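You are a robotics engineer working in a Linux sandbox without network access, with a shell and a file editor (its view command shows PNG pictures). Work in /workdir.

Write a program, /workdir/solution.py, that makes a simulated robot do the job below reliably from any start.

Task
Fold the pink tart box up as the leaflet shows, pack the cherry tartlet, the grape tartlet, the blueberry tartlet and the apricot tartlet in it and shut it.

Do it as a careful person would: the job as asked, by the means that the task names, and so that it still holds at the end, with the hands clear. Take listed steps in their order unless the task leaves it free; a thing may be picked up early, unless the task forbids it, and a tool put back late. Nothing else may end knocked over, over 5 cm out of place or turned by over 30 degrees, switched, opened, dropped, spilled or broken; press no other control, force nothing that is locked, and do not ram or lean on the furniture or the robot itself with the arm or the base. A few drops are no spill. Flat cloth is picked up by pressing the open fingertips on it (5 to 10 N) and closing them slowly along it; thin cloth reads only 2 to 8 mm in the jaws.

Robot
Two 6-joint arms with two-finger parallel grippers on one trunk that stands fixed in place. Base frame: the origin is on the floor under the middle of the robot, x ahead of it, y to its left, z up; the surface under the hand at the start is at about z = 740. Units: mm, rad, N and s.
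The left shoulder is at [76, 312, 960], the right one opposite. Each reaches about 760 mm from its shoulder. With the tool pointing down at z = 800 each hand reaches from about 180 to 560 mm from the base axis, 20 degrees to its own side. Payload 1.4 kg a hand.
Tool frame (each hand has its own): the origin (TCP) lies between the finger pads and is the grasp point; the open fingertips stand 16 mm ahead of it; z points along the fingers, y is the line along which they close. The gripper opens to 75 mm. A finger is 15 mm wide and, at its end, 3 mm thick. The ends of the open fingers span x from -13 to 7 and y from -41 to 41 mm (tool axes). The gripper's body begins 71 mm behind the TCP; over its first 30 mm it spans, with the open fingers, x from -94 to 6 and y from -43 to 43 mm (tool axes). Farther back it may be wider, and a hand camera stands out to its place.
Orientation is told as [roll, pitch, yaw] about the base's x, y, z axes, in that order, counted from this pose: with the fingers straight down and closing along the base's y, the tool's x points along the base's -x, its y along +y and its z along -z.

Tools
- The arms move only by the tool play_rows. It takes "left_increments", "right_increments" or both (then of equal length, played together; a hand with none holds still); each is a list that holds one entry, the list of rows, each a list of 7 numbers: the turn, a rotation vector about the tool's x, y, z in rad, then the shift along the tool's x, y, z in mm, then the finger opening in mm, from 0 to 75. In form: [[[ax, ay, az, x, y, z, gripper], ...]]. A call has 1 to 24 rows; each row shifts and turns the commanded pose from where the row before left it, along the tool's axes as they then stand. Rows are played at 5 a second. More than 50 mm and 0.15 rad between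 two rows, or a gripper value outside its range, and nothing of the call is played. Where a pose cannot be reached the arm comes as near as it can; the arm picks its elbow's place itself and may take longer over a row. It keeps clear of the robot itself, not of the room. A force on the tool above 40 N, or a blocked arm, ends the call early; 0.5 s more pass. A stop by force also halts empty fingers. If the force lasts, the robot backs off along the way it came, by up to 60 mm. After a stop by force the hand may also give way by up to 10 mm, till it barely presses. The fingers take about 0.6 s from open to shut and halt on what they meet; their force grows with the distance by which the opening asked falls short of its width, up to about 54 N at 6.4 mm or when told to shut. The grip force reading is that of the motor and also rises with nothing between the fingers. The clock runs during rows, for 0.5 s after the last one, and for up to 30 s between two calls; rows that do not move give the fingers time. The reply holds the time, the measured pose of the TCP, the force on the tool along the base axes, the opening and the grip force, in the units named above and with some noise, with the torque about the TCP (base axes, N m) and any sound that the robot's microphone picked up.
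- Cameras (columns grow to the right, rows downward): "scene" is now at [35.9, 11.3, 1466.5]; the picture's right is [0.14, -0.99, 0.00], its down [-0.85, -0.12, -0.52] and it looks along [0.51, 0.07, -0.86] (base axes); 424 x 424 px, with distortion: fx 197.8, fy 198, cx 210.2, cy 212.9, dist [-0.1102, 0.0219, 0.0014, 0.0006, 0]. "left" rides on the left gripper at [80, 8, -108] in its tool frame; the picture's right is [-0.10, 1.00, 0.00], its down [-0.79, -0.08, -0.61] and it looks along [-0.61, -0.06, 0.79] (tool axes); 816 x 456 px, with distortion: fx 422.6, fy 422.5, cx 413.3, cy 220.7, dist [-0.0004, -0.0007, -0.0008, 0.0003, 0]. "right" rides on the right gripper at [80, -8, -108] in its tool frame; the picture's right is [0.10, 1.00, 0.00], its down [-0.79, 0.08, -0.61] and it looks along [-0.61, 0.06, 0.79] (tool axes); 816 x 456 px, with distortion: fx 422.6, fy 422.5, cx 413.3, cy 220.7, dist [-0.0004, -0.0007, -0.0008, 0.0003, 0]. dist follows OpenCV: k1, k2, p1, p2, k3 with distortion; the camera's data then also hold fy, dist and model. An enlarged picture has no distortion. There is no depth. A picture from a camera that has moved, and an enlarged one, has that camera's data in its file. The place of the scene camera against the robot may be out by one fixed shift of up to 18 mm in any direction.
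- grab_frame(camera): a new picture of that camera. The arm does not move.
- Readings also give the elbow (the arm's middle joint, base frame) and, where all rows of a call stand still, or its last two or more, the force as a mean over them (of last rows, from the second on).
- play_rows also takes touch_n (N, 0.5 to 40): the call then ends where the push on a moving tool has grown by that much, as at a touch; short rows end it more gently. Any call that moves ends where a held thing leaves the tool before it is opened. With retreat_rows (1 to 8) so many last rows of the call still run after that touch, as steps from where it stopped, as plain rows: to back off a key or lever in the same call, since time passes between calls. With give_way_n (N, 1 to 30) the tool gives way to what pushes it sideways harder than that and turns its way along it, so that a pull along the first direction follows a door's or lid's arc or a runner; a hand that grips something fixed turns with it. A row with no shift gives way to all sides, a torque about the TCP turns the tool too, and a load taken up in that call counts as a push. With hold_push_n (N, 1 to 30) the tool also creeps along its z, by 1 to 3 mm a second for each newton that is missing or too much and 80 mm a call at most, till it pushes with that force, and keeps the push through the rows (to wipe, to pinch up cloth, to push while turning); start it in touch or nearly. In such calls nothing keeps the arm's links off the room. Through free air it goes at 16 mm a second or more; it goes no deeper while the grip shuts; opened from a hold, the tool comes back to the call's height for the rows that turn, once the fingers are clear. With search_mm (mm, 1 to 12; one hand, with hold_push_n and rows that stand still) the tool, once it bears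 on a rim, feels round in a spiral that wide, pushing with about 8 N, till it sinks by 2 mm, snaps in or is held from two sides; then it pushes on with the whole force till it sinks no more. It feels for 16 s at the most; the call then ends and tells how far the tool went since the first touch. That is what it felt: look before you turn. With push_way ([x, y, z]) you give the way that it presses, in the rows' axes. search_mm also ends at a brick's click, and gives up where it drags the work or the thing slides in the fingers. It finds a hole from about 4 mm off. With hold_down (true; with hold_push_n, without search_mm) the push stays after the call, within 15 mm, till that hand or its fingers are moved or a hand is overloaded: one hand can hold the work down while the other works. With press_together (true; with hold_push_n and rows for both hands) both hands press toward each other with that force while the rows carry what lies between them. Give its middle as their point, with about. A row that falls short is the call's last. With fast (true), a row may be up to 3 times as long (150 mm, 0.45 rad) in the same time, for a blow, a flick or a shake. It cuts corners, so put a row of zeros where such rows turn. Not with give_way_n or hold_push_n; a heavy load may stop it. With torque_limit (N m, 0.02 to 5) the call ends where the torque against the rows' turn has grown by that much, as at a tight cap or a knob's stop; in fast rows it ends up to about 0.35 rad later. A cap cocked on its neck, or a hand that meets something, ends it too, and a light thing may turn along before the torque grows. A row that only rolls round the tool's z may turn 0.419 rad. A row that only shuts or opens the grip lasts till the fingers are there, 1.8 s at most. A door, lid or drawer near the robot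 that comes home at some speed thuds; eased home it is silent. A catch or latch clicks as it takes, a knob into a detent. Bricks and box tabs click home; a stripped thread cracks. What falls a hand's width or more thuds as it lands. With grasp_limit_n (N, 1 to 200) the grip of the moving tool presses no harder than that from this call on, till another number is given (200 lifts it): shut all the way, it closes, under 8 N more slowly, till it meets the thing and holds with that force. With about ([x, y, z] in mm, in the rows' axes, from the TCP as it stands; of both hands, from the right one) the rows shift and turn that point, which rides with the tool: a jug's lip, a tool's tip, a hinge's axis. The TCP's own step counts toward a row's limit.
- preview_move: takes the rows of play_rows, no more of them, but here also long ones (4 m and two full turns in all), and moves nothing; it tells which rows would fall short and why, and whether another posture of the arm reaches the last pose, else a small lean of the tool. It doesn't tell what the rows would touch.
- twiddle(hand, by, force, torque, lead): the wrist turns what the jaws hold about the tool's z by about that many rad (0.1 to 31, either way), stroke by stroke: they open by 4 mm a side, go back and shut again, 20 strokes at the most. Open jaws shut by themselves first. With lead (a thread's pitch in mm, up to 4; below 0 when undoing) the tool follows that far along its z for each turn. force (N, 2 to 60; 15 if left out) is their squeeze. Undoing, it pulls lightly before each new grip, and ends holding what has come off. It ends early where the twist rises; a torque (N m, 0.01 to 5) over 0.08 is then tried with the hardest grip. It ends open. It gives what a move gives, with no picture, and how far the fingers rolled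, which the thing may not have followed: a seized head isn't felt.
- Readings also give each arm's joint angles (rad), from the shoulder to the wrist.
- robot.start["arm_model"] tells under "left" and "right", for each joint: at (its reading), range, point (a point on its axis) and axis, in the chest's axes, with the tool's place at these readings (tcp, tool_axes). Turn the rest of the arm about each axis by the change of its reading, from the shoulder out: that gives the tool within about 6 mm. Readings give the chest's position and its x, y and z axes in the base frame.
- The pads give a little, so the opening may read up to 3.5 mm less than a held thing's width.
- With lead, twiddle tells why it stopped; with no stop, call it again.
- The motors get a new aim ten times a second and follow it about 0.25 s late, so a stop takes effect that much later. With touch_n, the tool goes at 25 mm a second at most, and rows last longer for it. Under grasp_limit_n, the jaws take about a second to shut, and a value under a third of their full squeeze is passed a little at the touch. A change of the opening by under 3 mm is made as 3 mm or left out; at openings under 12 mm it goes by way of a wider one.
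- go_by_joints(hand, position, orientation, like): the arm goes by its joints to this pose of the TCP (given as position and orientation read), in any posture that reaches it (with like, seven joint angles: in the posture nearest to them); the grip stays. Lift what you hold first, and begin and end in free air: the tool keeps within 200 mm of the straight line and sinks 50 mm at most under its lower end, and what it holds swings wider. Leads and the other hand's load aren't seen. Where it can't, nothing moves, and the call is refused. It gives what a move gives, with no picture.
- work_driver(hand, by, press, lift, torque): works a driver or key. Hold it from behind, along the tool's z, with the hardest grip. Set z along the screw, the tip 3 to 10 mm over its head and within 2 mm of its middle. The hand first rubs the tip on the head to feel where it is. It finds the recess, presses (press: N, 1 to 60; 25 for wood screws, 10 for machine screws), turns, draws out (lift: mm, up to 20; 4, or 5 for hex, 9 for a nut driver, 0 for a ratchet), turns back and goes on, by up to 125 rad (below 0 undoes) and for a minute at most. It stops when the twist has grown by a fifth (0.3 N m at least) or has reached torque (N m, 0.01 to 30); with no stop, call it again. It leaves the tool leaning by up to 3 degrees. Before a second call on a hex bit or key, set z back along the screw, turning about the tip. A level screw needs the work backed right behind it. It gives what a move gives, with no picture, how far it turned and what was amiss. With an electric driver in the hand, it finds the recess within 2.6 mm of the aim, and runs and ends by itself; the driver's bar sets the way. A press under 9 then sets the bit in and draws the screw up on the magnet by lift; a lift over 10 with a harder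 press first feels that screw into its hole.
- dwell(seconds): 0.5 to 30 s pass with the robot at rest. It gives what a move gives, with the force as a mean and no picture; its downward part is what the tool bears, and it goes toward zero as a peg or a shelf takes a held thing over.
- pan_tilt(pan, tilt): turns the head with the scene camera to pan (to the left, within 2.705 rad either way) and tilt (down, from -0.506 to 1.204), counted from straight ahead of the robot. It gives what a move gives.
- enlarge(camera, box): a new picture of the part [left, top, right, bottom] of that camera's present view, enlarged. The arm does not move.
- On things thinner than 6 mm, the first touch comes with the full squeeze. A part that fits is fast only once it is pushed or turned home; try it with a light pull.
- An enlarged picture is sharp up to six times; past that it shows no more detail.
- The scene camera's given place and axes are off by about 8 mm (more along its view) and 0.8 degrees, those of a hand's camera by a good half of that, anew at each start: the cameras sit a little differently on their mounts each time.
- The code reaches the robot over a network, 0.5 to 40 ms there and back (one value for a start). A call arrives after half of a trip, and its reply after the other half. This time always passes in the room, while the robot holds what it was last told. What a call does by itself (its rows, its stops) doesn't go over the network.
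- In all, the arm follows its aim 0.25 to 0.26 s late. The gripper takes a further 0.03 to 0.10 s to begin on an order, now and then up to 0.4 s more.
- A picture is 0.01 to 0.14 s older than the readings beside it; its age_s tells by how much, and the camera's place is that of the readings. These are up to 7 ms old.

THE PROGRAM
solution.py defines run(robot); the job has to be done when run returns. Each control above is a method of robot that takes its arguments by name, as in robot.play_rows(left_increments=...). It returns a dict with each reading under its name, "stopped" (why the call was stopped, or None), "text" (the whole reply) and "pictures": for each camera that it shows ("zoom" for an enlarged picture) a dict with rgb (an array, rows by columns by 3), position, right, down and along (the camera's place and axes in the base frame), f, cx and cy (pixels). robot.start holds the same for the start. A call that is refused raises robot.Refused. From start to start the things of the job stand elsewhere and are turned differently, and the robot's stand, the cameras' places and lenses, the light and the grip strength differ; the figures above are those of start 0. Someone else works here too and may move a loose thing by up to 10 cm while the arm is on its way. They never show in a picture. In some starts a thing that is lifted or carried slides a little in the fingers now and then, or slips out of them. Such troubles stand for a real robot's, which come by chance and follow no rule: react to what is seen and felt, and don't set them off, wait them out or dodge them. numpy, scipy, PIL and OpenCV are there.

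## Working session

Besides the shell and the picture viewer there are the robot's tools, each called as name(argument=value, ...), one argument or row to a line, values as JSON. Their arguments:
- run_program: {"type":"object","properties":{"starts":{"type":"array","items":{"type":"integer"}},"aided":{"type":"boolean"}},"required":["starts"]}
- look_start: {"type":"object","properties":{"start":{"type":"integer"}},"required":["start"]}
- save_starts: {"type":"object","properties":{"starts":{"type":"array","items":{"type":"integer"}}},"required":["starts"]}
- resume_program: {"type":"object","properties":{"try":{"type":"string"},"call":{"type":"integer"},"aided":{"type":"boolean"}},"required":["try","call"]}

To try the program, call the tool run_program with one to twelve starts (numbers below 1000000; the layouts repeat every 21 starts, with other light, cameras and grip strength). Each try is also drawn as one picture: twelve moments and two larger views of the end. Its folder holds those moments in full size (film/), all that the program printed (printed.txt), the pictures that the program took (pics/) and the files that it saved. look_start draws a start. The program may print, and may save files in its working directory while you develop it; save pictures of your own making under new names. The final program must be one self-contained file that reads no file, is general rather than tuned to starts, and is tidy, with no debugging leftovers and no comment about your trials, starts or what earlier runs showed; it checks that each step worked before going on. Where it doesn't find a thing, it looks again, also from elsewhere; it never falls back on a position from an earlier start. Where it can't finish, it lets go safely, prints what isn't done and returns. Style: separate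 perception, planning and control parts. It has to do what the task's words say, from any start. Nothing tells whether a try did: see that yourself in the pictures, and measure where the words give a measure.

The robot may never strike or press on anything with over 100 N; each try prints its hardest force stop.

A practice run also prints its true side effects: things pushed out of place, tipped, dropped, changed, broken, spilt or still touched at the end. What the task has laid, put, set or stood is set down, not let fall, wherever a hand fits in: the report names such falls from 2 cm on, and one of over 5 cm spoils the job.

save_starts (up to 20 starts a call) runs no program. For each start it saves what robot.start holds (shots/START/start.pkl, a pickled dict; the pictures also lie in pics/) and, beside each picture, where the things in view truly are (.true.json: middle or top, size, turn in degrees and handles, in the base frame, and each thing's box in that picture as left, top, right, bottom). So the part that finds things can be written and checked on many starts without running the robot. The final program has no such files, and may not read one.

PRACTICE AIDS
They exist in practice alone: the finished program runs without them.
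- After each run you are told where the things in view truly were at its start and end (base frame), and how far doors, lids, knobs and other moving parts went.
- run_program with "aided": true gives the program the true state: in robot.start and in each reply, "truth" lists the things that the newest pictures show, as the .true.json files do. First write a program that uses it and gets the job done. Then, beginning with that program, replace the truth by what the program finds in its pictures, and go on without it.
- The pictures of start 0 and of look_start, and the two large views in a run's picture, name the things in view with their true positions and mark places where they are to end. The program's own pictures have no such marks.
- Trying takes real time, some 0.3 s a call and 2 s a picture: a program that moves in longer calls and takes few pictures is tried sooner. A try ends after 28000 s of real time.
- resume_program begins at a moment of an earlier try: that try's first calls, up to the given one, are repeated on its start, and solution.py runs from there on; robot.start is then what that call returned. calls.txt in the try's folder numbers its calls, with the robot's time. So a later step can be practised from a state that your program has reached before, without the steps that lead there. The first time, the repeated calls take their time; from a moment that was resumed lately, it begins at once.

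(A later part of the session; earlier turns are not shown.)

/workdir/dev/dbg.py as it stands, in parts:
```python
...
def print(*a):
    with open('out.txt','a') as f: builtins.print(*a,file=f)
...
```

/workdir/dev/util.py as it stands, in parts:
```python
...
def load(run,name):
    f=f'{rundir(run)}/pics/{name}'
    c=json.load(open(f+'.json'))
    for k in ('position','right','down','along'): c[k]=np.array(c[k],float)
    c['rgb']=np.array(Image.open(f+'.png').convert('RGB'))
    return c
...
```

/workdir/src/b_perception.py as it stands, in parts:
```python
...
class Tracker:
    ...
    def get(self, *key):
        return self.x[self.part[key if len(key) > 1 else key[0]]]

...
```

```bash
cd /workdir && sed -n 545,745p src/e_job.py
```

```text
                motion.follow("right", [step], 12)
        motion.call("dwell", seconds=3)
        motion.retrace("right", steps[8:])
        motion.squeeze("right", 16)
        tool = motion.aim("right")
        motion.move("right", Step(tool @ pose(position=-60 * EZ)))
        self.let_go("left")
        self.tracker.expect("back", 0.57, 0.1)

    # ---- packing ----

    def in_box_axes(self, rim):
        return apply(np.linalg.inv(self.tracker.box()), rim)

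    def is_in_box(self, rim):
        return np.abs(self.in_box_axes(rim)[:2]).max() < HALF_WIDTH - 18

    def see_tartlets(self, source, middle, span, with_box=False):
        """Note the tartlets that a camera shows within a span of a place; the packed ones in the box's axes."""
        found = self.eyes.see_tartlets(source, middle, span, with_box)
        for kind, rim in found.items():
            self.loose.pop(kind, None)
            self.packed.pop(kind, None)
            if np.linalg.norm(self.in_box_axes(rim)[:2] - PLACES[kind]) < 21:
                self.packed[kind] = self.in_box_axes(rim)
            else:
                self.loose[kind] = rim
        return found

    def search_for(self, kind, hand_first):
        def from_head():
            self.park("left")
            areas = (vec(430, 240, TABLE), 300), (box[:3, 3], 220)
            return any(kind in self.see_tartlets("head", middle, span) for middle, span in areas)

        def from_hand():
            for view in (viewing(apply(box, (0, 0, 70)), 0.5, -0.9), *SURVEYS):
                self.motion.travel("left", view, WIDEST, 110)
                if kind in self.see_tartlets("left", vec(420, 100), 400):
                    return True
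            return False

        box = self.tracker.box()
        if not (from_hand() or from_head() if hand_first else from_head() or from_hand()):
            raise Failed("it was not found")

    def ways_to(self, rim, lean, opening, kind):
        """For each heading at which the left hand can lean so over a tartlet: the room that it has there."""
        chain, poses = self.arms["left"].chain, self.tracker.panels()
        rims = {**self.loose, **{other: apply(poses["base"], place) for other, place in self.packed.items()}}
        others = [place for other, place in rims.items() if other != kind]
        straight, ways = np.arctan2(*(rim - chain.points[0])[1::-1]), {}
        for heading in straight + np.arange(-1.5, 1.51, 0.15):
            tools = at_tartlet(rim, lean, heading), at_tartlet(rim, lean, heading, CARRIED), viewing(rim, lean, heading)
            postures = (self.motion.posture("left", tool) for tool in tools)
            reached = (q is not None and chain.margin(q) > 0.12 and q[2] > 0.45 for q in postures)
            if all(map(clears_trunk, tools)) and all(reached):
                ways[heading] = min(room_around(tools[0], opening, poses, others), 10) - abs(heading - straight)
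        return ways

    def choose_grasp(self, kind, goal):
        """The hand's lean and its headings for taking a tartlet and for setting it down; None if there is no way."""
        choices = []
        for lean in np.arange(-0.4, 0.66, 0.08):
            setting = self.ways_to(goal, lean, RELEASED, kind)
            taking = setting and self.ways_to(self.loose[kind], lean, 70, kind)
            if taking:
                room = min(max(taking.values()), max(setting.values()))
                choices.append((room - 4 * abs(lean), lean, max(taking, key=taking.get), max(setting, key=setting.get)))
        return max(choices)[1:] if choices else None

    def choose_move(self, kind):
        """Where a tartlet goes next, and with which grasp: into the box, or first to where another one stood."""
        def in_box():
            return apply(self.tracker.box(), (*PLACES[kind], CARD + TART_HEIGHT))

        free = [spot for spot in self.vacated
                if not self.is_in_box(spot) and all(np.linalg.norm(spot - rim) > 65 for rim in self.loose.values())]
        for goal in (in_box, *(spot.copy for spot in sorted(free, key=lambda spot: abs(spot[0] - 400)))):
            grasp = self.choose_grasp(kind, goal())
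            if grasp:
                return goal, *grasp
        return None

    def holds_tartlet(self):
        return self.eyes.carrying and 36 < self.arms["left"].opening < 52

    def lower_to(self, tool, opening=None, speed=50, within=1.5, tries=2):
        self.motion.move("left", Step(tool, opening, speed=speed))
        self.motion.settle("left", tool, within, tries)
        if self.motion.tool("left")[2, 3] > tool[2, 3] + 8:
            raise Failed("something is in the way")

    def take_tartlet(self, kind, lean, heading):
        """Returns whether the tartlet was where it had been seen, and is now held."""
        motion, arm, expected = self.motion, self.arms["left"], self.loose.pop(kind)
        motion.travel("left", viewing(expected, lean, heading), WIDEST)
        for above, span, within in ((24, 140, 28), (0, 60, 8)):
            seen = kind in self.see_tartlets("left", expected, span) and kind in self.loose
            if (not seen or np.linalg.norm(self.loose[kind][:2] - expected[:2]) > within
                    or not clears_trunk(at_tartlet(self.loose[kind] + 6 * EX, lean, heading))):
                return False
            expected = self.loose[kind]
            self.lower_to(at_tartlet(expected, lean, heading, above), 72)
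        motion.squeeze("left", RELEASED)
        for _ in range(3):
            motion.squeeze("left", 0, GENTLE, 7)
            if arm.opening < 49.7:
                break
        self.vacated.append(self.loose.pop(kind))
        self.eyes.carrying = True
        if not self.holds_tartlet():
            raise Failed("the fingers did not close on it")
        return True

    def carry_tartlet(self, hover):
        """Take the held tartlet low over the table, and high over the box's walls, to a pose."""
        motion, lifted = self.motion, self.motion.aim("left")
        near_box = np.linalg.norm((lifted - self.tracker.box())[:2, 3]) < 170
        lifted[2, 3] = max(lifted[2, 3], TABLE + TART_HEIGHT + (CARD + CARRIED if near_box else BOARD + 34))
        way = np.linalg.norm((hover - lifted)[:2, 3]) + 1
        motion.move("left", Step(lifted, speed=50))
        motion.regain("left")
        rising = pose(position=-EZ * 10) @ blend(lifted, hover, max(1 - 170 / way, 0))
        risen = pose(position=EZ * 4) @ blend(hover, pose(lifted[:3, :3], (*lifted[:2, 3], hover[2, 3])),
                                              min(130 / way, 1))
        motion.move("left", Step(rising, speed=110), Step(risen), Step(hover, speed=80))
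        if not self.holds_tartlet():
            raise Failed("it slipped out of the fingers")

    def set_down_tartlet(self, goal, lean, heading):
        """Bring the held tartlet to where goal tells its rim is to be, and let go of it there."""
        motion = self.motion

        def over_goal(above):
            return at_tartlet(goal(), lean, heading, above)

        self.carry_tartlet(over_goal(CARRIED))
        if self.is_in_box(goal()) and self.eyes.look("left") < 0.55:
            self.find_box(AT_WHOLE)
            motion.move("left", Step(over_goal(CARRIED), speed=60))
        self.lower_to(over_goal(24), tries=3)
        self.lower_to(over_goal(0), speed=30, within=1.8)
        motion.squeeze("left", RELEASED, GENTLE, 4)
        self.eyes.carrying = False
        motion.move("left", Step(over_goal(25), speed=40), Step(over_goal(55), speed=70),
                    Step(viewing(goal() + 10 * EZ, lean, heading), WIDEST), grasp_limit_n=200)
        self.see_tartlets("left", goal(), 110, with_box=True)

    def move_tartlet(self, kind, goal, lean, taking, setting):
        """Take a tartlet and set it down; if that is cut short twice, put it back, or at least down."""
        if not self.take_tartlet(kind, lean, taking):
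            return self.motion.squeeze("left", 72)
        for place, heading in ((goal, setting), (goal, setting), (self.vacated[-1].copy, taking)):
            try:
                return self.set_down_tartlet(place, lean, heading)
            except Failed as trouble:
                if not self.holds_tartlet():
                    raise
                print(f"Carrying the {kind} tartlet: {trouble}.")
        self.motion.sink("left", TABLE + BOARD + TART_HEIGHT - 13)
        raise Failed("it could not be set down in its place")

    def pack(self, kind):
        for attempt in range(7):
            if kind not in self.loose and kind not in self.packed:
                self.search_for(kind, hand_first=attempt % 3 == 2)
            if kind in self.packed:
                return
            move = self.choose_move(kind)
            if self.is_in_box(self.loose[kind]) and (attempt > 3 or not move):
                self.packed[kind] = self.in_box_axes(self.loose.pop(kind))
                return
            if not move:
                raise Failed("it is out of reach")
            try:
                self.move_tartlet(kind, *move)
            except Failed as trouble:
                print(f"Moving the {kind} tartlet: {trouble}.")
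                self.loose.pop(kind, None)
                self.eyes.carrying = False
                self.recover("left")

    def pack_all(self):
        if not self.packed:
            self.move_box(PACKING_PLACE, 14)
            self.park("right")
        for kind in TARTLETS:
            try:
                self.pack(kind)
            except Failed as trouble:
                print(f"Packing the {kind} tartlet: {trouble}.")
                self.loose.pop(kind, None)

    # ---- shutting ----

    def facing_flap(self):
        return self.placed((0, 170, 110), leaning(0.95))

    def clamp_box(self):
        """Take the near side wall between the left hand's jaws and press the box onto the table by it."""
```

```bash
cd /workdir && awk '/CP 486/{q=1} /CP 604/{q=0} q' runs/102_start191/out.txt | cut -c1-200 | head -220; cat runs/102_start191/printed.txt | tail; cat dev/dbg.py | head -120
```

```text
== CP 486 t=829 raise the back wall | (393,-186,1)y-3 NS=90 FS=90 NBE=86 FBE=91 back=33 flap=59 NW=96 FW=90 
#488 grip_side r[-63 8 15][-113 8 16] e[-6 -2 -0] F[1 -0 2] g50/0 | 
#491 move_box r[-110 63 17] e[-4 -4 1] F[2 -0 -2] g2/30 | (370,-127,3)y0 
#494 leave_side r[-106 68 15] e[0 1 -0] F[-0 -0 1] g2/29 | (374,-123,2)y0 
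#496 leave_side r[-81 67 90][-121 65 89] e[4 -1 4] F[-0 1 -1] g40/0 | (374,-123,1)y0 
  look#498 r 0.90 318 err(10,-1,-1) 
  tarts#500 h a[326 199 782]e[ 3 -5 11] c[451 247 778]e[ 5 -3  7] g[375 286 781]e[ 5 -6 10] b[402 159 780]e[ 4 -4  9]
  grasp cherry [ 0.24 -0.14 -1.44]
  tarts#502 l c[450 250 774]e[4 0 3] b[402 165 774]e[4 2 3]
#503 lower_to l[55 342 46][65 414 46] e[2 2 2] F[-4 0 1] g72/0 | 
  tarts#506 l c[451 250 773]e[5 0 2]
#507 lower_to l[53 340 17][61 412 18] e[-2 0 -1] F[-1 0 2] g72/0 | 
  held 47.4 1.8 [446.0, 250.0, 762.0] inbox[ 72. 373.  22.] tilt0
#512 carry_tartlet l[58 352 47][63 399 47] e[2 0 -3] F[-1 -1 -2] g47/2 | 
#513 carry_tartlet l[6 26 69][53 32 69] e[1 -3 -4] F[3 -3 -0] g47/2 | 
  look#514 l 0.42 27c err(10,-1,-1) 
  look#517 h 0.83 324c err(6,-2,-0) 
  look#518 h 0.92 376c err(7,-2,-0) 
#519 set_down_tartlet l[1 34 59][48 40 58] e[-4 5 -14] F[1 -0 -1] g47/2 | 
#520 lower_to l[3 29 31][50 35 31] e[-2 1 -1] F[-2 3 1] g47/2 | 
  down [403.0, -92.0, 770.0] inbox[29. 31. 30.] tilt1
#524 lower_to l[7 29 11][54 35 11] e[2 0 3] F[-4 4 3] g47/1 | 
  down [405.0, -97.0, 753.0] inbox[31. 26. 13.] tilt0
#528 set_down_tartlet l[-10 40 66][64 50 65] e[0 -1 -7] F[6 -6 0] g75/0 | 
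  look#529 l 1.00 73 err(7,-2,-0) 
  tarts#529 l c[407 -97 763]e[ 6 -2  1]
  set [401.0, -95.0, 753.0] inbox[27. 28. 13.] tilt0
  grasp grape [ 0.08 -0.04 -0.5 ]
  tarts#531 l g[373 292 774]e[3 0 3] b[400 166 774]e[2 3 3]
#532 lower_to l[-16 383 43][-13 455 43] e[-1 2 -2] F[0 -1 2] g72/0 | 
  tarts#535 l g[374 293 773]e[4 1 2]
#536 lower_to l[-16 380 18][-13 452 18] e[-2 -1 -1] F[0 -1 2] g72/0 | 
  held 44.3 3.4 [370.0, 291.0, 762.0] inbox[ -4. 414.  22.] tilt0
#541 carry_tartlet l[-10 395 50][-8 439 50] e[4 -0 0] F[-0 -2 -3] g44/3 | 
#542 carry_tartlet l[-49 9 75][-28 48 75] e[1 -2 2] F[-6 8 -1] g44/4 | 
  look#543 l 0.99 172 err(7,-2,-0) 
#544 lower_to l[-50 10 32][-30 50 32] e[-1 -0 -1] F[-0 -1 1] g44/4 | 
  down [345.0, -99.0, 774.0] inbox[-29.  24.  34.] tilt1
#545 lower_to l[-49 10 10][-29 49 10] e[0 -1 1] F[2 -3 4] g44/3 | 
  down [345.0, -100.0, 753.0] inbox[-29.  23.  13.] tilt0
#547 set_down_tartlet l[-62 4 68][-27 70 69] e[-1 4 -5] F[6 -6 0] g75/0 | 
  look#548 l 0.99 158 err(7,-2,-0) 
  tarts#548 l g[ 351 -100  766]e[6 0 4] c[404 -96 766]e[ 3 -1  4]
  set [345.0, -100.0, 753.0] inbox[-29.  23.  13.] tilt0
  grasp blueberry [ 0.32 -0.38 -1.76]
  tarts#550 l b[402 163 773]e[4 0 2]
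#551 lower_to l[5 253 43][31 320 42] e[0 -2 -1] F[-4 1 1] g72/0 | 
  tarts#554 l b[404 163 773]e[6 0 2]
#555 lower_to l[6 255 18][31 322 19] e[-2 -0 -0] F[-0 -1 3] g72/0 | 
  held 47.5 2.1 [398.0, 162.0, 762.0] inbox[ 24. 285.  22.] tilt0
#560 carry_tartlet l[15 264 49][32 308 48] e[3 -2 -1] F[0 -1 -3] g48/2 | 
#561 carry_tartlet l[-4 -43 74][-51 -34 73] e[2 -5 1] F[-2 5 0] g48/2 | 
  look#562 l 0.32 21c err(7,-2,-0) 
  look#565 h 0.23 72c err(48,-269,-160) 
  look#568 h 0.94 279 err(1,1,-0) 
  look#569 h 0.94 293 err(1,1,-0) 
#570 set_down_tartlet l[-10 -31 59][-57 -22 61] e[-4 7 -13] F[6 -6 -1] g48/2 | 
#571 lower_to l[-9 -37 30][-55 -28 31] e[-2 1 -1] F[1 0 2] g48/2 | 
  down [339.0, -161.0, 775.0] inbox[-35. -38.  35.] tilt1
#574 lower_to l[-7 -38 9][-54 -30 9] e[-1 -1 1] F[-2 3 3] g48/2 | 
  down [338.0, -162.0, 753.0] inbox[-36. -39.  13.] tilt0
#576 set_down_tartlet l[15 -20 69][-59 -7 69] e[4 1 -4] F[4 -7 0] g75/0 | 
  look#577 l 0.95 76 err(1,-2,-1) 
  tarts#577 l b[ 339 -162  766]e[1 0 4]
  set [338.0, -162.0, 753.0] inbox[-36. -39.  13.] tilt0
  grasp apricot [ 0.48 -0.66 -0.77]
  tarts#579 l a[330 203 773]e[ 7 -1  2]
#580 lower_to l[-70 301 41][-27 359 41] e[2 3 -2] F[-2 2 1] g72/0 | 
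  tarts#583 l a[331 204 772]e[8 0 1]
#584 lower_to l[-75 301 15][-31 358 14] e[-4 1 -3] F[0 -1 2] g72/0 | 
  held 48.5 1.8 [323.0, 205.0, 762.0] inbox[-51. 328.  22.] tilt0
#589 carry_tartlet l[-58 313 51][-34 346 52] e[3 2 1] F[-0 -1 -3] g41/6 | 
#590 carry_tartlet l[25 -53 76][52 -24 77] e[3 -1 4] F[-6 9 -0] g41/6 | (375,-126,1)y-1 
  look#591 l 0.99 74c err(5,-3,-1) 
#592 lower_to l[22 -50 32][49 -20 32] e[-0 3 0] F[-4 4 1] g41/6 | 
  down [414.0, -167.0, 763.0] inbox[ 39.71 -40.31  23.  ] tilt4
#596 lower_to l[24 -54 20][52 -24 20] e[3 -1 12] F[0 -1 4] g41/7 | 
  down [417.0, -170.0, 753.0] inbox[ 42.76 -43.26  13.  ] tilt0
#600 set_down_tartlet l[-14 -41 65][37 14 65] e[-3 4 -8] F[5 -7 -1] g75/0 | 
  look#601 l 0.97 160 err(5,-2,-0) 
  tarts#601 l a[ 428 -181  758]e[ 11 -11  -4]
  set [417.0, -170.0, 753.0] inbox[ 42.76 -43.26  13.  ] tilt0
  look#604 h 0.92 385 err(0,-2,-0) 


# ---- development only ----
import pickle, time, os, builtins, sys, traceback
def print(*a):
    with open('out.txt','a') as f: builtins.print(*a,file=f)
TN={'near side':'right side','far side':'left side','near front ear':'right front ear','far front ear':'left front ear','near back ear':'right back ear','far back ear':'left back ear','front':'front wall','rim':'wall top','inner':'inner wall','back':'back wall','lid':'lid','flap':'lid flap','near wing':'right lid wing','far wing':'left lid wing'}
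def ab(n): return ''.join(w[0] for w in n.split()).upper() if ' ' in n else n
class Log:
    def __init__(s,robot):
        s.r=robot; s.log=[]; s.start=robot.start; s.Refused=robot.Refused; s.truth={}; s.clock=0; s.n=0; s.take(robot.start); s.said={}; s.verbose=False; s.last={}
    def take(s,r):
        s.now={t['name']:t for t in r.get('truth') or []}; s.truth.update(s.now); s.clock=r.get('clock',s.clock); s.last=r
    def __getattr__(s,n):
        f=getattr(s.r,n)
        def g(**k):
            r=f(**k); s.take(r); s.n+=1
            s.log.append((n,k,{a:b for a,b in r.items() if a not in('pictures','text')}))
            for w in r.get('text','').split('\n'):
                if len(w)<300 and re.search('sound|heard|click|thud|microphone',w): print('   SOUND',s.n,w,[a for a in r if re.search('sound|hear|click|micro',a)])
            return r
        return g
    def tart(s,k):
        t=s.truth.get(k+' tartlet'); b=s.truth.get('pink tart box')
        if not t: return ''
        return f"{t['centre']} inbox{(vec(*t['centre'])-[*b['centre'][:2],740])@turn(EZ*np.radians(b['yaw']-180))} tilt{t['tilt']}"+('' if k+' tartlet' in s.now else ' (old)')
    def ang(s,k):
        t=s.truth.get('pink tart box '+TN[k]); return t['now'] if t else np.nan
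    def tr(s,full=False):
        """what changed in the truth"""
        b=s.now.get('pink tart box'); o=''
        if b:
            t=f"({b['centre'][0]:.0f},{b['centre'][1]:.0f},{b['centre'][2]-740:.0f})y{(b['yaw']%360)-180:.0f}"+(f"t{b['tilt']}" if b['tilt'] else '')
            if full or t!=s.said.get('box'): o=t+' '
            s.said['box']=t
        for k,v in TN.items():
            t=s.now.get('pink tart box '+v)
            if t and (abs(t['now']-s.said.get(k,0))>0.9 or full and abs(t['now'])>1): o+=f"{ab(k)}={t['now']:.0f} "; s.said[k]=t['now']
        return o
def overlay(T,E,cam,source,name):
    im=np.ascontiguousarray(cam.rgb.copy())
    for p in T.edges_in_view(cam,T.panels(),E.robot_mask(cam,source),np.ones(len(PANELS),bool))[2]: cv2.circle(im,tuple(np.round(p).astype(int)),1,(0,0,255),-1)
    cv2.imwrite(name+'.jpg',im[...,::-1],[cv2.IMWRITE_JPEG_QUALITY,88])
def caller():
    for f in traceback.extract_stack()[::-1]:
        if f.name not in ('caller','play','move','follow','fit','look','look_from_head','check_mount','dplay','dfit'): return f.name
def caller2(): return traceback.extract_stack()[-4].name
def state_of(J):
    return dict(T={k:v for k,v in J.tracker.__dict__.items() if k not in('chains','see_fingers','explain')},arms={h:{k:v for k,v in a.__dict__.items() if k!='chain'} for h,a in J.arms.items()},clicks=J.motion.clicks,wide=J.eyes.wide and J.eyes.wide.__dict__,
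                chains={h:a.chain.__dict__ for h,a in J.arms.items()},job={k:v for k,v in J.__dict__.items() if k not in('motion','arms','tracker','eyes','R') and not callable(v)})
def restore(J,s):
    J.tracker.__dict__.update(s['T']); J.__dict__.update(s['job']); J.motion.clicks=s.get('clicks',0)
    J.__dict__.setdefault('vacated',[])
    for h,a in J.arms.items(): a.__dict__.update(s['arms'][h]); a.chain.__dict__.update(s['chains'][h])
    J.eyes.wide=Camera.__new__(Camera); J.eyes.wide.__dict__.update(s['wide'])
def mark(J,tag=''):
    R=J.R; pickle.dump(dict(state_of(J),n=R.n,truth=R.truth,clock=R.clock),open(f'cp{R.n}.pkl','wb')); print(f'== CP {R.n} t={R.clock:.0f} {tag} | {R.tr(True)}')
def resumed(J):
    """load the checkpoint that belongs to this moment"""
    import glob
    R=J.R
    if R.clock<1: return None
    for f in sorted(glob.glob('/workdir/runs/*/cp*.pkl'),reverse=True):
        s=pickle.load(open(f,'rb'))
        if abs(s['clock']-R.clock)<1.5 and abs(s['arms']['right']['opening']-R.start['right_opening'])<2 and np.abs(np.array(R.start['right_joint angles'])[Chain.USED]-s['arms']['right']['motors']).max()<0.012:
            restore(J,s); R.n=s['n']; R.truth={**s['truth'],**R.truth}; print('resumed',f); return s['n']
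    raise SystemExit('no checkpoint '+str((R.clock,R.start['right_opening'],R.start['right_joint angles'])))
def instrument(J,R):
    J.R=R; M,E,T=J.motion,J.eyes,J.tracker; play,fit=M.play,E.fit; dry=type(R.r).__name__=='Fake'
    def dplay(tracks,free=False,**k):
        if dry: [R.r.low(T.links(h,q)[0],op,min(M.arms[h].chain.margin(q),q[2]-0.3)) for h in tracks for q,_,op in tracks[h]]
        try: play(tracks,free,**k)
        finally:
            t=R.tr()
            if (not free and R.verbose) or ('=' in t):
                o=f'#{R.n} {caller()}'
                for h in tracks:
                    a=M.arms[h]; Bi=np.linalg.inv(T.box()); to=Bi@M.tool(h); w=a.opening
                    tips=sorted((apply(to,TIP+s*EY*w/2) for s in (1,-1)),key=lambda p:np.linalg.norm(p[:2]-[0,-100]))
                    f=lambda v:'['+' '.join(f'{x:.0f}' for x in v)+']'
                    o+=f" {h[0]}"+(f(tips[0])+f(tips[1]) if w>8 else f(apply(to,TIP)))+f" e{f(apply(to,TIP)-apply(Bi@M.aim(h),TIP))} F{f(a.force)} g{w:.0f}/{R.last.get(h+'_grip_force',0):.0f}"
                print(o,'|',t)
    def dfit(cam,source,scans=()):
        K=[k for s in scans for k in s[0]]
        if dry:
            for k in K*(source!='head'): T.expect(k,DRY(k,T.angles()[k]),0.01)
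            return 1
        pickle.dump(dict(state_of(J),cam=dict(cam.__dict__,rgb=cv2.imencode('.png',cam.rgb)[1]),source=source,scans=scans,truth={k:R.ang(k) for k in TN},box=R.truth.get('pink tart box')),open(f'look{R.n:04d}.pkl','wb'))
        OUT.clear(); r=fit(cam,source,scans); overlay(T,E,cam,source,f'o{R.n:04d}_{source}'); b=T.get('box'); tb=R.truth.get('pink tart box'); o=max(OUT); sh=o[1]/max(o[2],1),o[1],1+any(x[3] for x in OUT)
        if tb and sh[0]>0.85 and sh[1]>60: J.gauge=b[[0,1,5]]-vec(*tb['centre'][:2],np.radians(tb['yaw']%360-180))
        bad=' '.join(f'{ab(k)}={np.degrees(v):.0f}/{R.ang(k):.0f}'+'!'*bool(abs(np.degrees(v)-R.ang(k))>6) for k,v in T.angles().items() if k in K or abs(np.degrees(v)-R.ang(k))>4)
        e=f"err({b[0]-tb['centre'][0]:.0f},{b[1]-tb['centre'][1]:.0f},{np.degrees(b[5])-(tb['yaw']%360-180):.0f})" if tb else f'est({b[0]:.0f},{b[1]:.0f},{np.degrees(b[5]):.0f})'
        print(f'  look#{R.n} {source[0]} {sh[0]:.2f} {sh[1]}{"c"*(sh[2]-1)} {e} {bad}'+(' score' if scans else ''))
        return r
    OUT=[]; ex=T.explain
    def dex(*a):
        f,s=ex(*a); OUT.append((2*f-s-10*a[-1],f,s,a[-1])); return f,s
    T.explain=dex
    def after(obj,name,say):
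        f=getattr(obj,name)
        def g(*a,**k):
            r=f(*a,**k); t=say(r,*a)
            if t: print(t)
            return r
        setattr(obj,name,g)
    mv=J.move_tartlet
    def dmv(kind,*a): J.kind=kind; return mv(kind,*a)
    J.move_tartlet=dmv
    after(M,'squeeze',lambda r,h,o,f=0,*a:caller2()=='seat_tabs' and f"squeeze {f} {M.arms[h].opening} {M.arms[h].grip_force} {R.tr()}")
    after(J,'choose_grasp',lambda r,k,g:f"  grasp {k} {r and np.round(r,2)}")
    after(J,'take_tartlet',lambda r,k,*a:r and f"  held {M.arms['left'].opening} {M.arms['left'].grip_force} {R.tart(k)}")
    after(J,'lower_to',lambda r,*a:E.carrying and '  down '+R.tart(J.kind))
    after(J,'set_down_tartlet',lambda r,*a:'  set '+R.tart(J.kind))
    after(J,'guide_flap',lambda r,*a:f"slope {J.lid_rise():.3f} {r}")
    st=E.see_tartlets
    def dst(source,middle,span,with_box=False):
        if dry: return {k:getattr(J,'put',{}).get(k,vec(*R.truth[k+' tartlet']['centre'][:2],771)) for k in TARTLETS}
        f=st(source,middle,span,with_box)
        print(f'  tarts#{R.n} {source[0]}',*(f"{k[0]}{p.round().astype(int)}e{(p-R.truth.get(k+' tartlet',dict(centre=p))['centre']-9*EZ).round().astype(int)}" for k,p in f.items()))
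        return f
```

View /workdir/runs/102_start191/film.png

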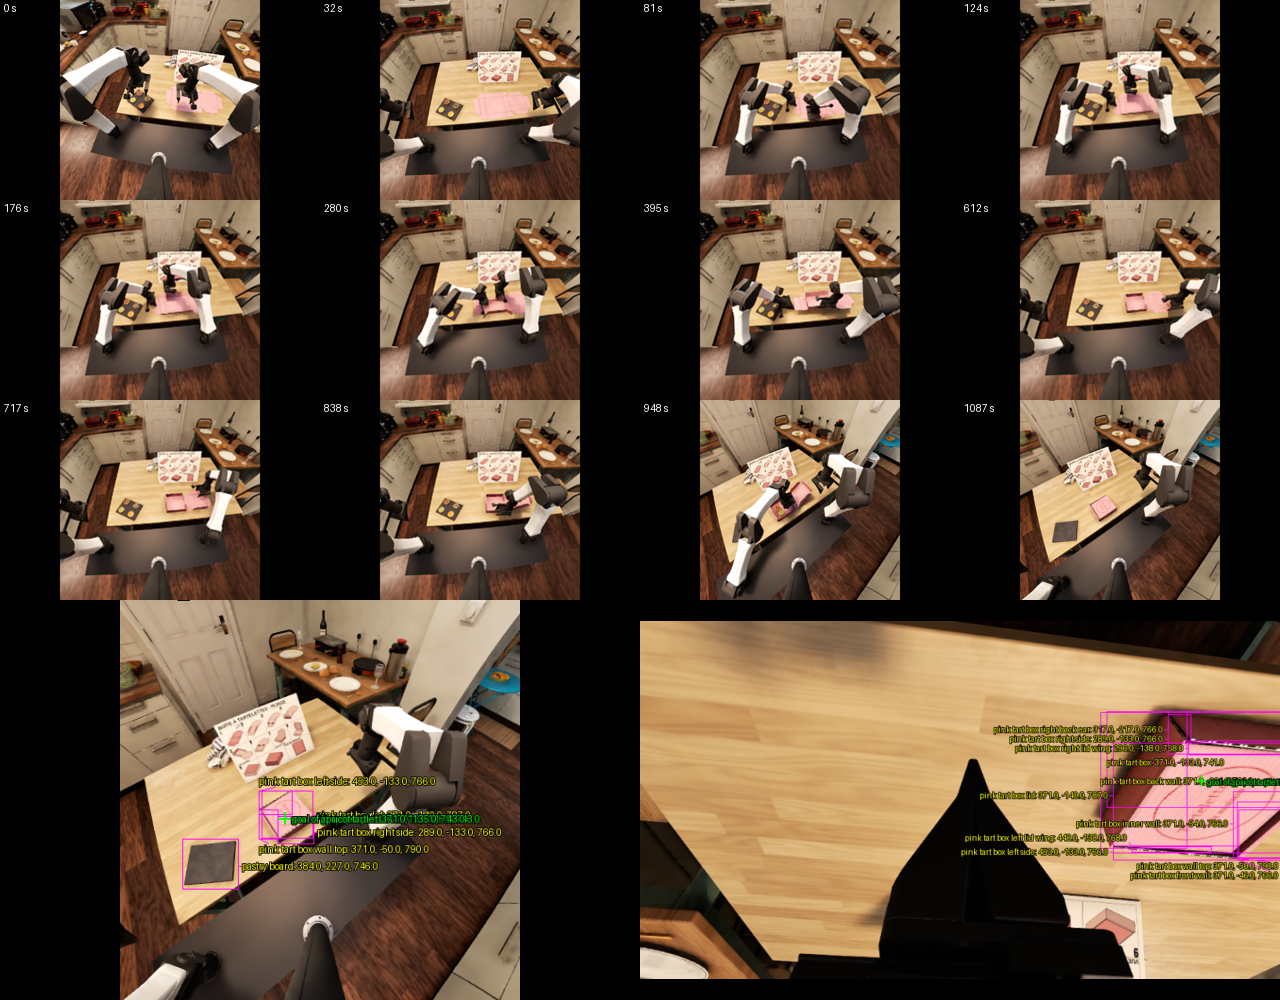

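```bash
cd /workdir && cat > tmp/g.py <<'E'
import pickle,sys,numpy as np
L=pickle.load(open(sys.argv[1]+'/log.pkl','rb')); a,b=int(sys.argv[2]),int(sys.argv[3])
for i,(n,k,r) in enumerate(L,1):
    if a<=i<=b:
        rows=k.get('left_increments',[[]])[0]
        t={x['name']:x for x in r.get('truth') or []}
        tt=[(x[:3],t[x]['centre'],t[x]['tilt'],{q:v for q,v in t[x].items() if q not in('name','centre','tilt','box','size','yaw')}) for x in t if 'tartlet' in x and sys.argv[4] in x]
        print(i,n,f"t={r.get('clock')}",len(rows),[round(x[6],1) for x in rows[-1:]],{q:v for q,v in k.items() if 'increm' not in q},r.get('left_position'),r.get('left_opening'),r.get('left_grip_force'),r.get('left_contact_force'),r.get('stopped'),tt)
E
python3 tmp/g.py runs/102_start191 583 602 apricot; ls runs/102_start191/pics | tail -30; sed -n 1,338p src/d_control.py | grep -n "def " 
```

```text
583 grab_frame t=None 0 [] {'camera': 'left'} None None None None None [('apr', [323.0, 204.0, 762.0], 0, {'foot_top_z': [752.0, 772.0]})]
584 play_rows t=970.6 3 [72.0] {} [317.7, 210.8, 765.1] 72.0 0.0 [0.0, -1.4, 2.4] None [('apr', [323.0, 204.0, 762.0], 0, {'foot_top_z': [752.0, 772.0]})]
585 play_rows t=971.4 1 [72.0] {} [327.9, 209.9, 771.3] 72.0 0.1 [-0.3, -0.3, -1.6] None [('apr', [323.0, 204.0, 762.0], 0, {'foot_top_z': [752.0, 772.0]})]
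586 play_rows t=972.1 1 [72.0] {} [320.5, 213.4, 765.2] 72.0 0.0 [-0.1, -1.2, 1.7] None [('apr', [323.0, 204.0, 762.0], 0, {'foot_top_z': [752.0, 772.0]})]
587 play_rows t=973.4 3 [58.0] {'grasp_limit_n': 200} [318.0, 213.6, 764.2] 57.9 0.0 [1.0, -1.3, 2.6] None [('apr', [323.0, 204.0, 762.0], 0, {'foot_top_z': [752.0, 772.0]})]
588 play_rows t=975.6 7 [0] {'grasp_limit_n': 2.0} [317.8, 213.7, 764.1] 48.5 1.8 [0.2, -0.2, 3.6] None [('apr', [323.0, 205.0, 762.0], 0, {'foot_top_z': [752.0, 772.0]})]
589 play_rows t=977.5 4 [0.0] {} [324.3, 211.7, 802.6] 40.6 6.5 [-0.4, -0.6, -2.9] None [('apr', [329.0, 204.0, 787.0], 4, {'foot_top_z': [775.0, 800.0]})]
590 play_rows t=982.3 21 [0.0] {} [409.1, -153.7, 828.2] 40.6 6.4 [-5.7, 9.0, -0.1] None [('apr', [412.0, -164.0, 810.0], 4, {'foot_top_z': [798.0, 822.0]})]
591 grab_frame t=None 0 [] {'camera': 'left'} None None None None None [('apr', [412.0, -164.0, 810.0], 4, {'foot_top_z': [797.0, 822.0]})]
592 play_rows t=984.0 4 [0.0] {} [411.7, -155.1, 784.5] 40.6 6.2 [-3.6, 4.3, 1.2] None [('apr', [414.0, -166.0, 766.0], 4, {'foot_top_z': [754.0, 778.0]})]
593 play_rows t=984.8 1 [0.0] {} [413.0, -159.4, 784.2] 40.6 6.4 [-7.1, 7.8, 0.7] None [('apr', [415.0, -170.0, 766.0], 4, {'foot_top_z': [754.0, 779.0]})]
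594 play_rows t=985.5 1 [0.0] {} [409.9, -155.5, 781.6] 40.6 5.7 [4.7, -6.3, -2.1] None [('apr', [412.0, -166.0, 762.0], 4, {'foot_top_z': [750.0, 774.0]})]
595 play_rows t=986.4 1 [0.0] {} [412.4, -156.4, 782.4] 40.6 6.1 [0.8, 0.0, -2.9] None [('apr', [414.0, -167.0, 763.0], 4, {'foot_top_z': [751.0, 774.0]})]
596 play_rows t=987.7 4 [0.0] {} [413.1, -159.9, 771.9] 40.6 6.8 [0.1, -1.1, 4.5] None [('apr', [417.0, -170.0, 754.0], 3, {'foot_top_z': [743.0, 766.0]})]
597 play_rows t=989.1 1 [0.0] {} [412.6, -160.7, 764.8] 37.6 2.9 [-3.2, 6.6, 3.1] None [('apr', [417.0, -170.0, 753.0], 0, {'foot_top_z': [743.0, 763.0]})]
598 play_rows t=989.9 1 [0.0] {} [412.5, -160.3, 764.5] 37.8 6.1 [0.0, 1.6, 6.2] None [('apr', [417.0, -170.0, 753.0], 0, {'foot_top_z': [743.0, 763.0]})]
599 play_rows t=991.4 4 [58.0] {'grasp_limit_n': 2.0} [409.6, -159.7, 757.7] 57.8 0.1 [-0.8, 1.2, 5.4] None [('apr', [417.0, -170.0, 753.0], 0, {'foot_top_z': [743.0, 763.0]})]
600 play_rows t=993.7 8 [75.0] {'grasp_limit_n': 200} [388.2, -134.5, 818.6] 74.9 0.1 [5.4, -7.1, -0.6] None [('apr', [417.0, -170.0, 753.0], 0, {'foot_top_z': [743.0, 763.0]})]
601 grab_frame t=None 0 [] {'camera': 'left'} None None None None None [('apr', [417.0, -170.0, 753.0], 0, {'foot_top_z': [743.0, 763.0]})]
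602 play_rows t=999.3 24 [75.0] {} [260.7, 414.7, 953.9] 74.9 0.1 [2.5, 0.2, 0.6] None [('apr', [417.0, -170.0, 753.0], 0, {'foot_top_z': [743.0, 763.0]})]
620_scene.json
620_scene.png
621_zoom.json
621_zoom.png
622_zoom.json
622_zoom.png
630_left.json
630_left.png
632_left.json
632_left.png
636_left.json
636_left.png
644_left.json
644_left.png
654_left.json
654_left.png
658_zoom.json
658_zoom.png
660_left.json
660_left.png
689_left.json
689_left.png
692_left.json
692_left.png
704_left.json
704_left.png
709_left.json
709_left.png
726_zoom.json
726_zoom.png
19:    def __init__(self, start, hand):
28:    def read(self, reply):
37:    def leaning(self, strain):
40:    def strain_for(self, q, push, trim=0.0):
44:    def effort(self, q, push, trim=0.0):
50:    def command_for(self, goal, push, following):
57:    def halt(self, command):
62:    def correct(self, before):
76:    def learn_friction(self, moved):
83:    def rows_to(self, command, opening, pieces):
94:    def pieces_to(self, command):
102:    def __init__(self, robot):
107:    def call(self, control, **arguments):
121:    def tool(self, hand):
125:    def aim(self, hand):
129:    def posture(self, hand, tool, near=None):
137:    def jump(self, hand, q):
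147:    def regain(self, hand):
152:    def end_of(self, hand, track):
156:    def track_of(self, hand, steps, after=()):
175:    def swing_of(self, hand, q, opening=None, after=()):
184:    def rise_of(self, hand, q, heights):
195:    def get_clear(self, hand, opening):
205:    def sink(self, hand, height):
211:    def travel(self, hand, tool, opening=None, clear=75.0):
213:        def rise(q):
226:    def play(self, tracks, free=False, trimmed=(), again=3, **options):
271:    def press_again(self, hand):
279:    def move(self, hand, *steps, **options):
282:    def squeeze(self, hand, opening, force=200, rows=3):
290:    def follow(self, hand, steps, most, within=np.inf, **options):
306:    def follow_both(self, pairs, most, within):
319:    def retrace(self, hand, steps, **options):
323:    def settle(self, hand, tool, within=1.2, tries=4):
```

```bash
cd /workdir && cat src/d_control.py | sed -n 1,235p
```

```text
# ======================================================================================
# Control
# ======================================================================================

STIFFNESS = vec(80, 80, 80, 10, 10, 10)
BACKLASH = vec(0.0033, 0.0012, 0.0005, 0.0015, 0.0024, 0.0022)
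SLUGGISH = vec(0, 0, 0, 0.5, 0.5, 0.5)
MOST_LAG, MOST_LAG_TURN = 88.0, 0.28
ROW_TIME = 0.2
FELL_SHORT = "as far as the arm can"
RESERVE = vec(0.08, 0.08, 0.4, 0.08, 0.08, 0.08)


class Arm:
    """What is known of one arm: its readings, its commanded posture and its joints' friction."""

    def __init__(self, start, hand):
        self.hand, self.chain = hand, Chain(start, hand)
        self.ahead = vec(0.005, 0.019, 0.008, 0.012, 0.0145, 0.012)
        self.astern = -vec(0.005, 0.025, 0.018, 0.014, 0.0145, 0.012)
        self.command = self.chain.zero.copy()
        self.lead, self.push, self.trim = np.zeros((3, 6))
        self.read(start)
        self.goal, self.grip, self.unsure = self.q.copy(), min(WIDEST, self.opening), False

    def read(self, reply):
        rotation = Rotation.from_euler("xyz", reply[f"{self.hand}_orientation"]).as_matrix() @ POINTING_DOWN
        rough = vec(*reply[f"{self.hand}_joint angles"])[Chain.USED]
        self.motors = self.chain.solve(pose(rotation, reply[f"{self.hand}_position"]), rough)[0]
        self.strain = self.command - self.motors
        self.q = self.motors - BACKLASH * self.leaning(self.strain)
        self.opening, self.grip_force = reply[f"{self.hand}_opening"], reply[f"{self.hand}_grip_force"]
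        self.force = vec(*reply[f"{self.hand}_contact_force"])

    def leaning(self, strain):
        return np.clip((2 * strain - self.ahead - self.astern) / (0.7 * (self.ahead - self.astern)), -1, 1)

    def strain_for(self, q, push, trim=0.0):
        """By how much the joints must be strained to push, kept below what the robot takes for a blocked arm."""
        return (self.chain.torques(q, push[:3], TIP, push[3:]) / STIFFNESS + trim) / max(self.effort(q, push, trim), 1)

    def effort(self, q, push, trim=0.0):
        """How far the tool would lag behind its command in a push, as a share of the most that it may."""
        strain = self.chain.torques(q, push[:3], TIP, push[3:]) / STIFFNESS + trim
        lag = np.linalg.inv(self.chain.forward(q)) @ self.chain.forward(q + strain)
        return max(np.linalg.norm(lag[:3, 3]) / MOST_LAG, np.linalg.norm(turn_of(lag[:3, :3])) / MOST_LAG_TURN)

    def command_for(self, goal, push, following):
        """The posture to command so that the arm, trailing by its friction, comes to the goal and pushes."""
        self.lead = np.clip(self.lead + 6 * (goal - self.goal), self.astern, self.ahead)
        self.goal, self.push = goal, push
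        goal = goal + SLUGGISH * (following - goal)
        return goal + self.lead + BACKLASH * self.leaning(self.lead) + self.strain_for(goal, push, self.trim)

    def halt(self, command):
        """Take note that a call was cut short at this commanded posture."""
        self.command, self.goal = command.copy(), self.q.copy()
        self.lead, self.push, self.trim = np.zeros((3, 6))

    def correct(self, before):
        """After a short move from a posture: take as load what the joints' strain has beyond friction and the push.

        Returns the force of that load.
        """
        spare = self.strain - self.strain_for(self.goal, self.push)
        moved = self.q - before
        lead = np.clip(spare - self.trim, self.astern, self.ahead)
        lead += 0.7 * (np.where(moved > 0, self.ahead, self.astern) - lead) * (np.abs(moved) > 0.002)
        self.trim = spare - lead
        self.lead, self.goal = np.clip(lead + 4 * (self.goal - self.q), self.astern, self.ahead), self.q.copy()
        levers = np.array([self.chain.torques(self.q, axis) for axis in np.eye(3)]).T
        return np.linalg.lstsq(levers / np.sqrt(STIFFNESS)[:, None], self.trim * np.sqrt(STIFFNESS), rcond=None)[0]

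    def learn_friction(self, moved):
        """After a move in free air, in which each joint last went by moved."""
        for bound, going in ((self.ahead, moved > 0.008), (self.astern, moved < -0.008)):
            going &= np.abs(self.strain - bound) < 0.015
            bound[going] += 0.2 * (self.strain - bound)[going]
        self.ahead, self.astern = np.maximum(self.ahead, 0.002), np.minimum(self.astern, -0.002)

    def rows_to(self, command, opening, pieces):
        """Rows for play_rows that take the commanded pose to that of the given posture."""
        before, after, rows = self.chain.forward(self.command), self.chain.forward(command), []
        rotation = turn_of(before[:3, :3].T @ after[:3, :3]) / pieces
        shift = (after[:3, 3] - before[:3, 3]) / pieces
        for k in range(pieces):
            along_tool = shift @ before[:3, :3] @ turn(k * rotation)
            rows.append([*rotation.tolist(), *along_tool.tolist(), float(np.clip(opening, 0, WIDEST))])
        self.command, self.grip = command, opening
        return rows

    def pieces_to(self, command):
        step = np.linalg.inv(self.chain.forward(self.command)) @ self.chain.forward(command)
        return int(max(np.linalg.norm(step[:3, 3]) / 48, np.linalg.norm(turn_of(step[:3, :3])) / 0.145)) + 1


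class Motion:
    """Moves both arms through true poses."""

    def __init__(self, robot):
        self.robot, self.clicks = robot, 0
        self.arms = {hand: Arm(robot.start, hand) for hand in HANDS}
        self.tracker = Tracker({hand: arm.chain for hand, arm in self.arms.items()})

    def call(self, control, **arguments):
        try:
            reply = getattr(self.robot, control)(**arguments)
        except self.robot.Refused as refusal:
            raise Failed(f"the robot refused a move ({refusal})") from None
        for hand, arm in self.arms.items():
            arm.read(reply)
            if reply.get("stopped"):
                arm.command = arm.motors.copy()
                arm.read(reply)
            arm.unsure |= any(key.startswith(hand) and FELL_SHORT in key for key in reply)
        self.clicks += str(reply.get("heard")).count("click")
        return reply

    def tool(self, hand):
        """Where the tool truly is."""
        return self.tracker.links(hand, self.arms[hand].q)[0]

    def aim(self, hand):
        """Where the tool was last sent."""
        return self.tracker.links(hand, self.arms[hand].goal)[0]

    def posture(self, hand, tool, near=None):
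        """Joint angles for a true pose, or None where the arm cannot get there."""
        chain = self.arms[hand].chain
        q, miss = self.tracker.solve(hand, tool, chain.guess(tool) if near is None else near)
        if near is None:
            q, miss = self.tracker.solve(hand, tool, (q + np.pi) % (2 * np.pi) - np.pi)
        return q if miss < 1 and chain.margin(q) > 0.04 else None

    def jump(self, hand, q):
        """Go to a posture by the robot's own planner, which also makes the commanded pose known."""
        arm = self.arms[hand]
        goal = arm.chain.forward(q)
        reply = self.call("go_by_joints", hand=hand, position=goal[:3, 3].tolist(), like=np.insert(q, 2, 0).tolist(),
                          orientation=Rotation.from_matrix(goal[:3, :3] @ POINTING_DOWN).as_euler("xyz").tolist())
        arm.command, arm.unsure = q.copy(), False
        arm.read(reply)
        arm.goal, arm.lead, arm.push, arm.trim = arm.q.copy(), arm.strain.copy(), np.zeros(6), np.zeros(6)

    def regain(self, hand):
        """In free air: make the commanded pose known again, if the robot has changed it."""
        if self.arms[hand].unsure:
            self.jump(hand, self.arms[hand].goal)

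    def end_of(self, hand, track):
        arm = self.arms[hand]
        return track[-1] if track else (arm.goal, arm.push, arm.grip)

    def track_of(self, hand, steps, after=()):
        """Posture, push and opening for each row of straight moves through the steps."""
        track = list(after)
        q, push, opening = self.end_of(hand, track)
        tool = self.tracker.links(hand, q)[0]
        for step in steps:
            lead = pose(position=step.point)
            way = max(np.linalg.norm(apply(step.tool, step.point) - apply(tool, step.point)),
                      180 * np.linalg.norm(turn_of(tool[:3, :3].T @ step.tool[:3, :3])))
            count = max(step.rows, int(np.ceil(way / (step.speed * ROW_TIME) - 0.2)))
            opening = opening if step.opening is None else step.opening
            for share in np.arange(1, count + 1) / count:
                q = self.posture(hand, blend(tool @ lead, step.tool @ lead, share) @ np.linalg.inv(lead), q)
                if q is None:
                    raise Failed(f"the {hand} arm cannot reach {np.round(step.tool[:3, 3])}")
                track.append((q, push + share * (step.push - push), opening))
            tool, push = step.tool, step.push
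        return track

    def swing_of(self, hand, q, opening=None, after=()):
        """The track of a move by the joints, easing off at its end."""
        chain, (first, _, grip) = self.arms[hand].chain, self.end_of(hand, after)
        way = np.linalg.norm(chain.forward(q)[:3, 3] - chain.forward(first)[:3, 3])
        count = int(max(way / 32, np.abs(q - first).max() / 0.11)) + 2
        shares = 1 - (1 - np.arange(1, count + 1) / count) ** 1.3
        opening = grip if opening is None else opening
        return [*after, *((first + share * (q - first), np.zeros(6), opening) for share in shares)]

    def rise_of(self, hand, q, heights):
        """Postures with the fingertips that far above their place at q; the hand turns where a joint runs out."""
        chain, tool, postures = self.arms[hand].chain, self.tracker.links(hand, q)[0], []
        for tip in apply(tool, TIP) + np.outer(heights, EZ):
            for _ in range(6):
                q = self.tracker.solve(hand, pose(tool[:3, :3], tip - tool[:3, :3] @ TIP), q)[0]
                q = np.clip(q, chain.low + RESERVE, chain.high - 0.08)
                tool = self.tracker.links(hand, q)[0]
            postures.append(q)
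        return postures

    def get_clear(self, hand, opening):
        """From wherever a move has ended: ease off, open, and rise."""
        arm, heights = self.arms[hand], (2, 4, 6, 12, 25, 40, 60, 80)
        postures = self.rise_of(hand, arm.q, heights)
        track = [(q, arm.push * max(0.0, 1 - height / 6), opening) for q, height in zip(postures, heights)]
        with contextlib.suppress(Failed):
            self.play({hand: track}, grasp_limit_n=200)
        with contextlib.suppress(Failed):
            self.jump(hand, postures[-1])

    def sink(self, hand, height):
        """Slowly take the fingertips straight down to a height."""
        arm, way = self.arms[hand], max(apply(self.tool(hand), TIP)[2] - height, 1)
        postures = self.rise_of(hand, arm.q, -np.linspace(0, way, int(way / 6) + 2))
        self.play({hand: [(q, np.zeros(6), arm.grip) for q in postures]})

    def travel(self, hand, tool, opening=None, clear=75.0):
        """Go to a pose through free air, crossing with the fingertips at least that high over the table."""
        def rise(q):
            place = self.tracker.links(hand, q)[0]
            lacking = TABLE + clear - min(apply(place, TIP + s * EY * WIDEST / 2)[2] for s in (1, -1))
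            return self.rise_of(hand, q, np.linspace(0, lacking, int(lacking / 18) + 2)[1:]) if lacking > 4 else []

        arm, goal = self.arms[hand], self.posture(hand, tool)
        if goal is None:
            raise Failed(f"the {hand} arm cannot reach {np.round(tool[:3, 3])}")
        self.regain(hand)
        descent = [goal, *rise(goal)][::-1]
        track = self.swing_of(hand, descent[0], opening, [(q, np.zeros(6), arm.grip) for q in rise(arm.goal)])
        self.play({hand: track + [(q, *track[-1][1:]) for q in descent[1:]]}, free=True)

    def play(self, tracks, free=False, trimmed=(), again=3, **options):
        """Play the hands' tracks together.

        free tells that they touch nothing; trimmed hands go on making up for their load.
        The robot stops when card slides out from between the jaws: then the rest is played, that many times.
        """
        length = max(len(track) for track in tracks.values())
        rows = {hand: [] for hand in tracks}
        moved = {hand: np.zeros(6) for hand in tracks}
        commands, places = [], []
```

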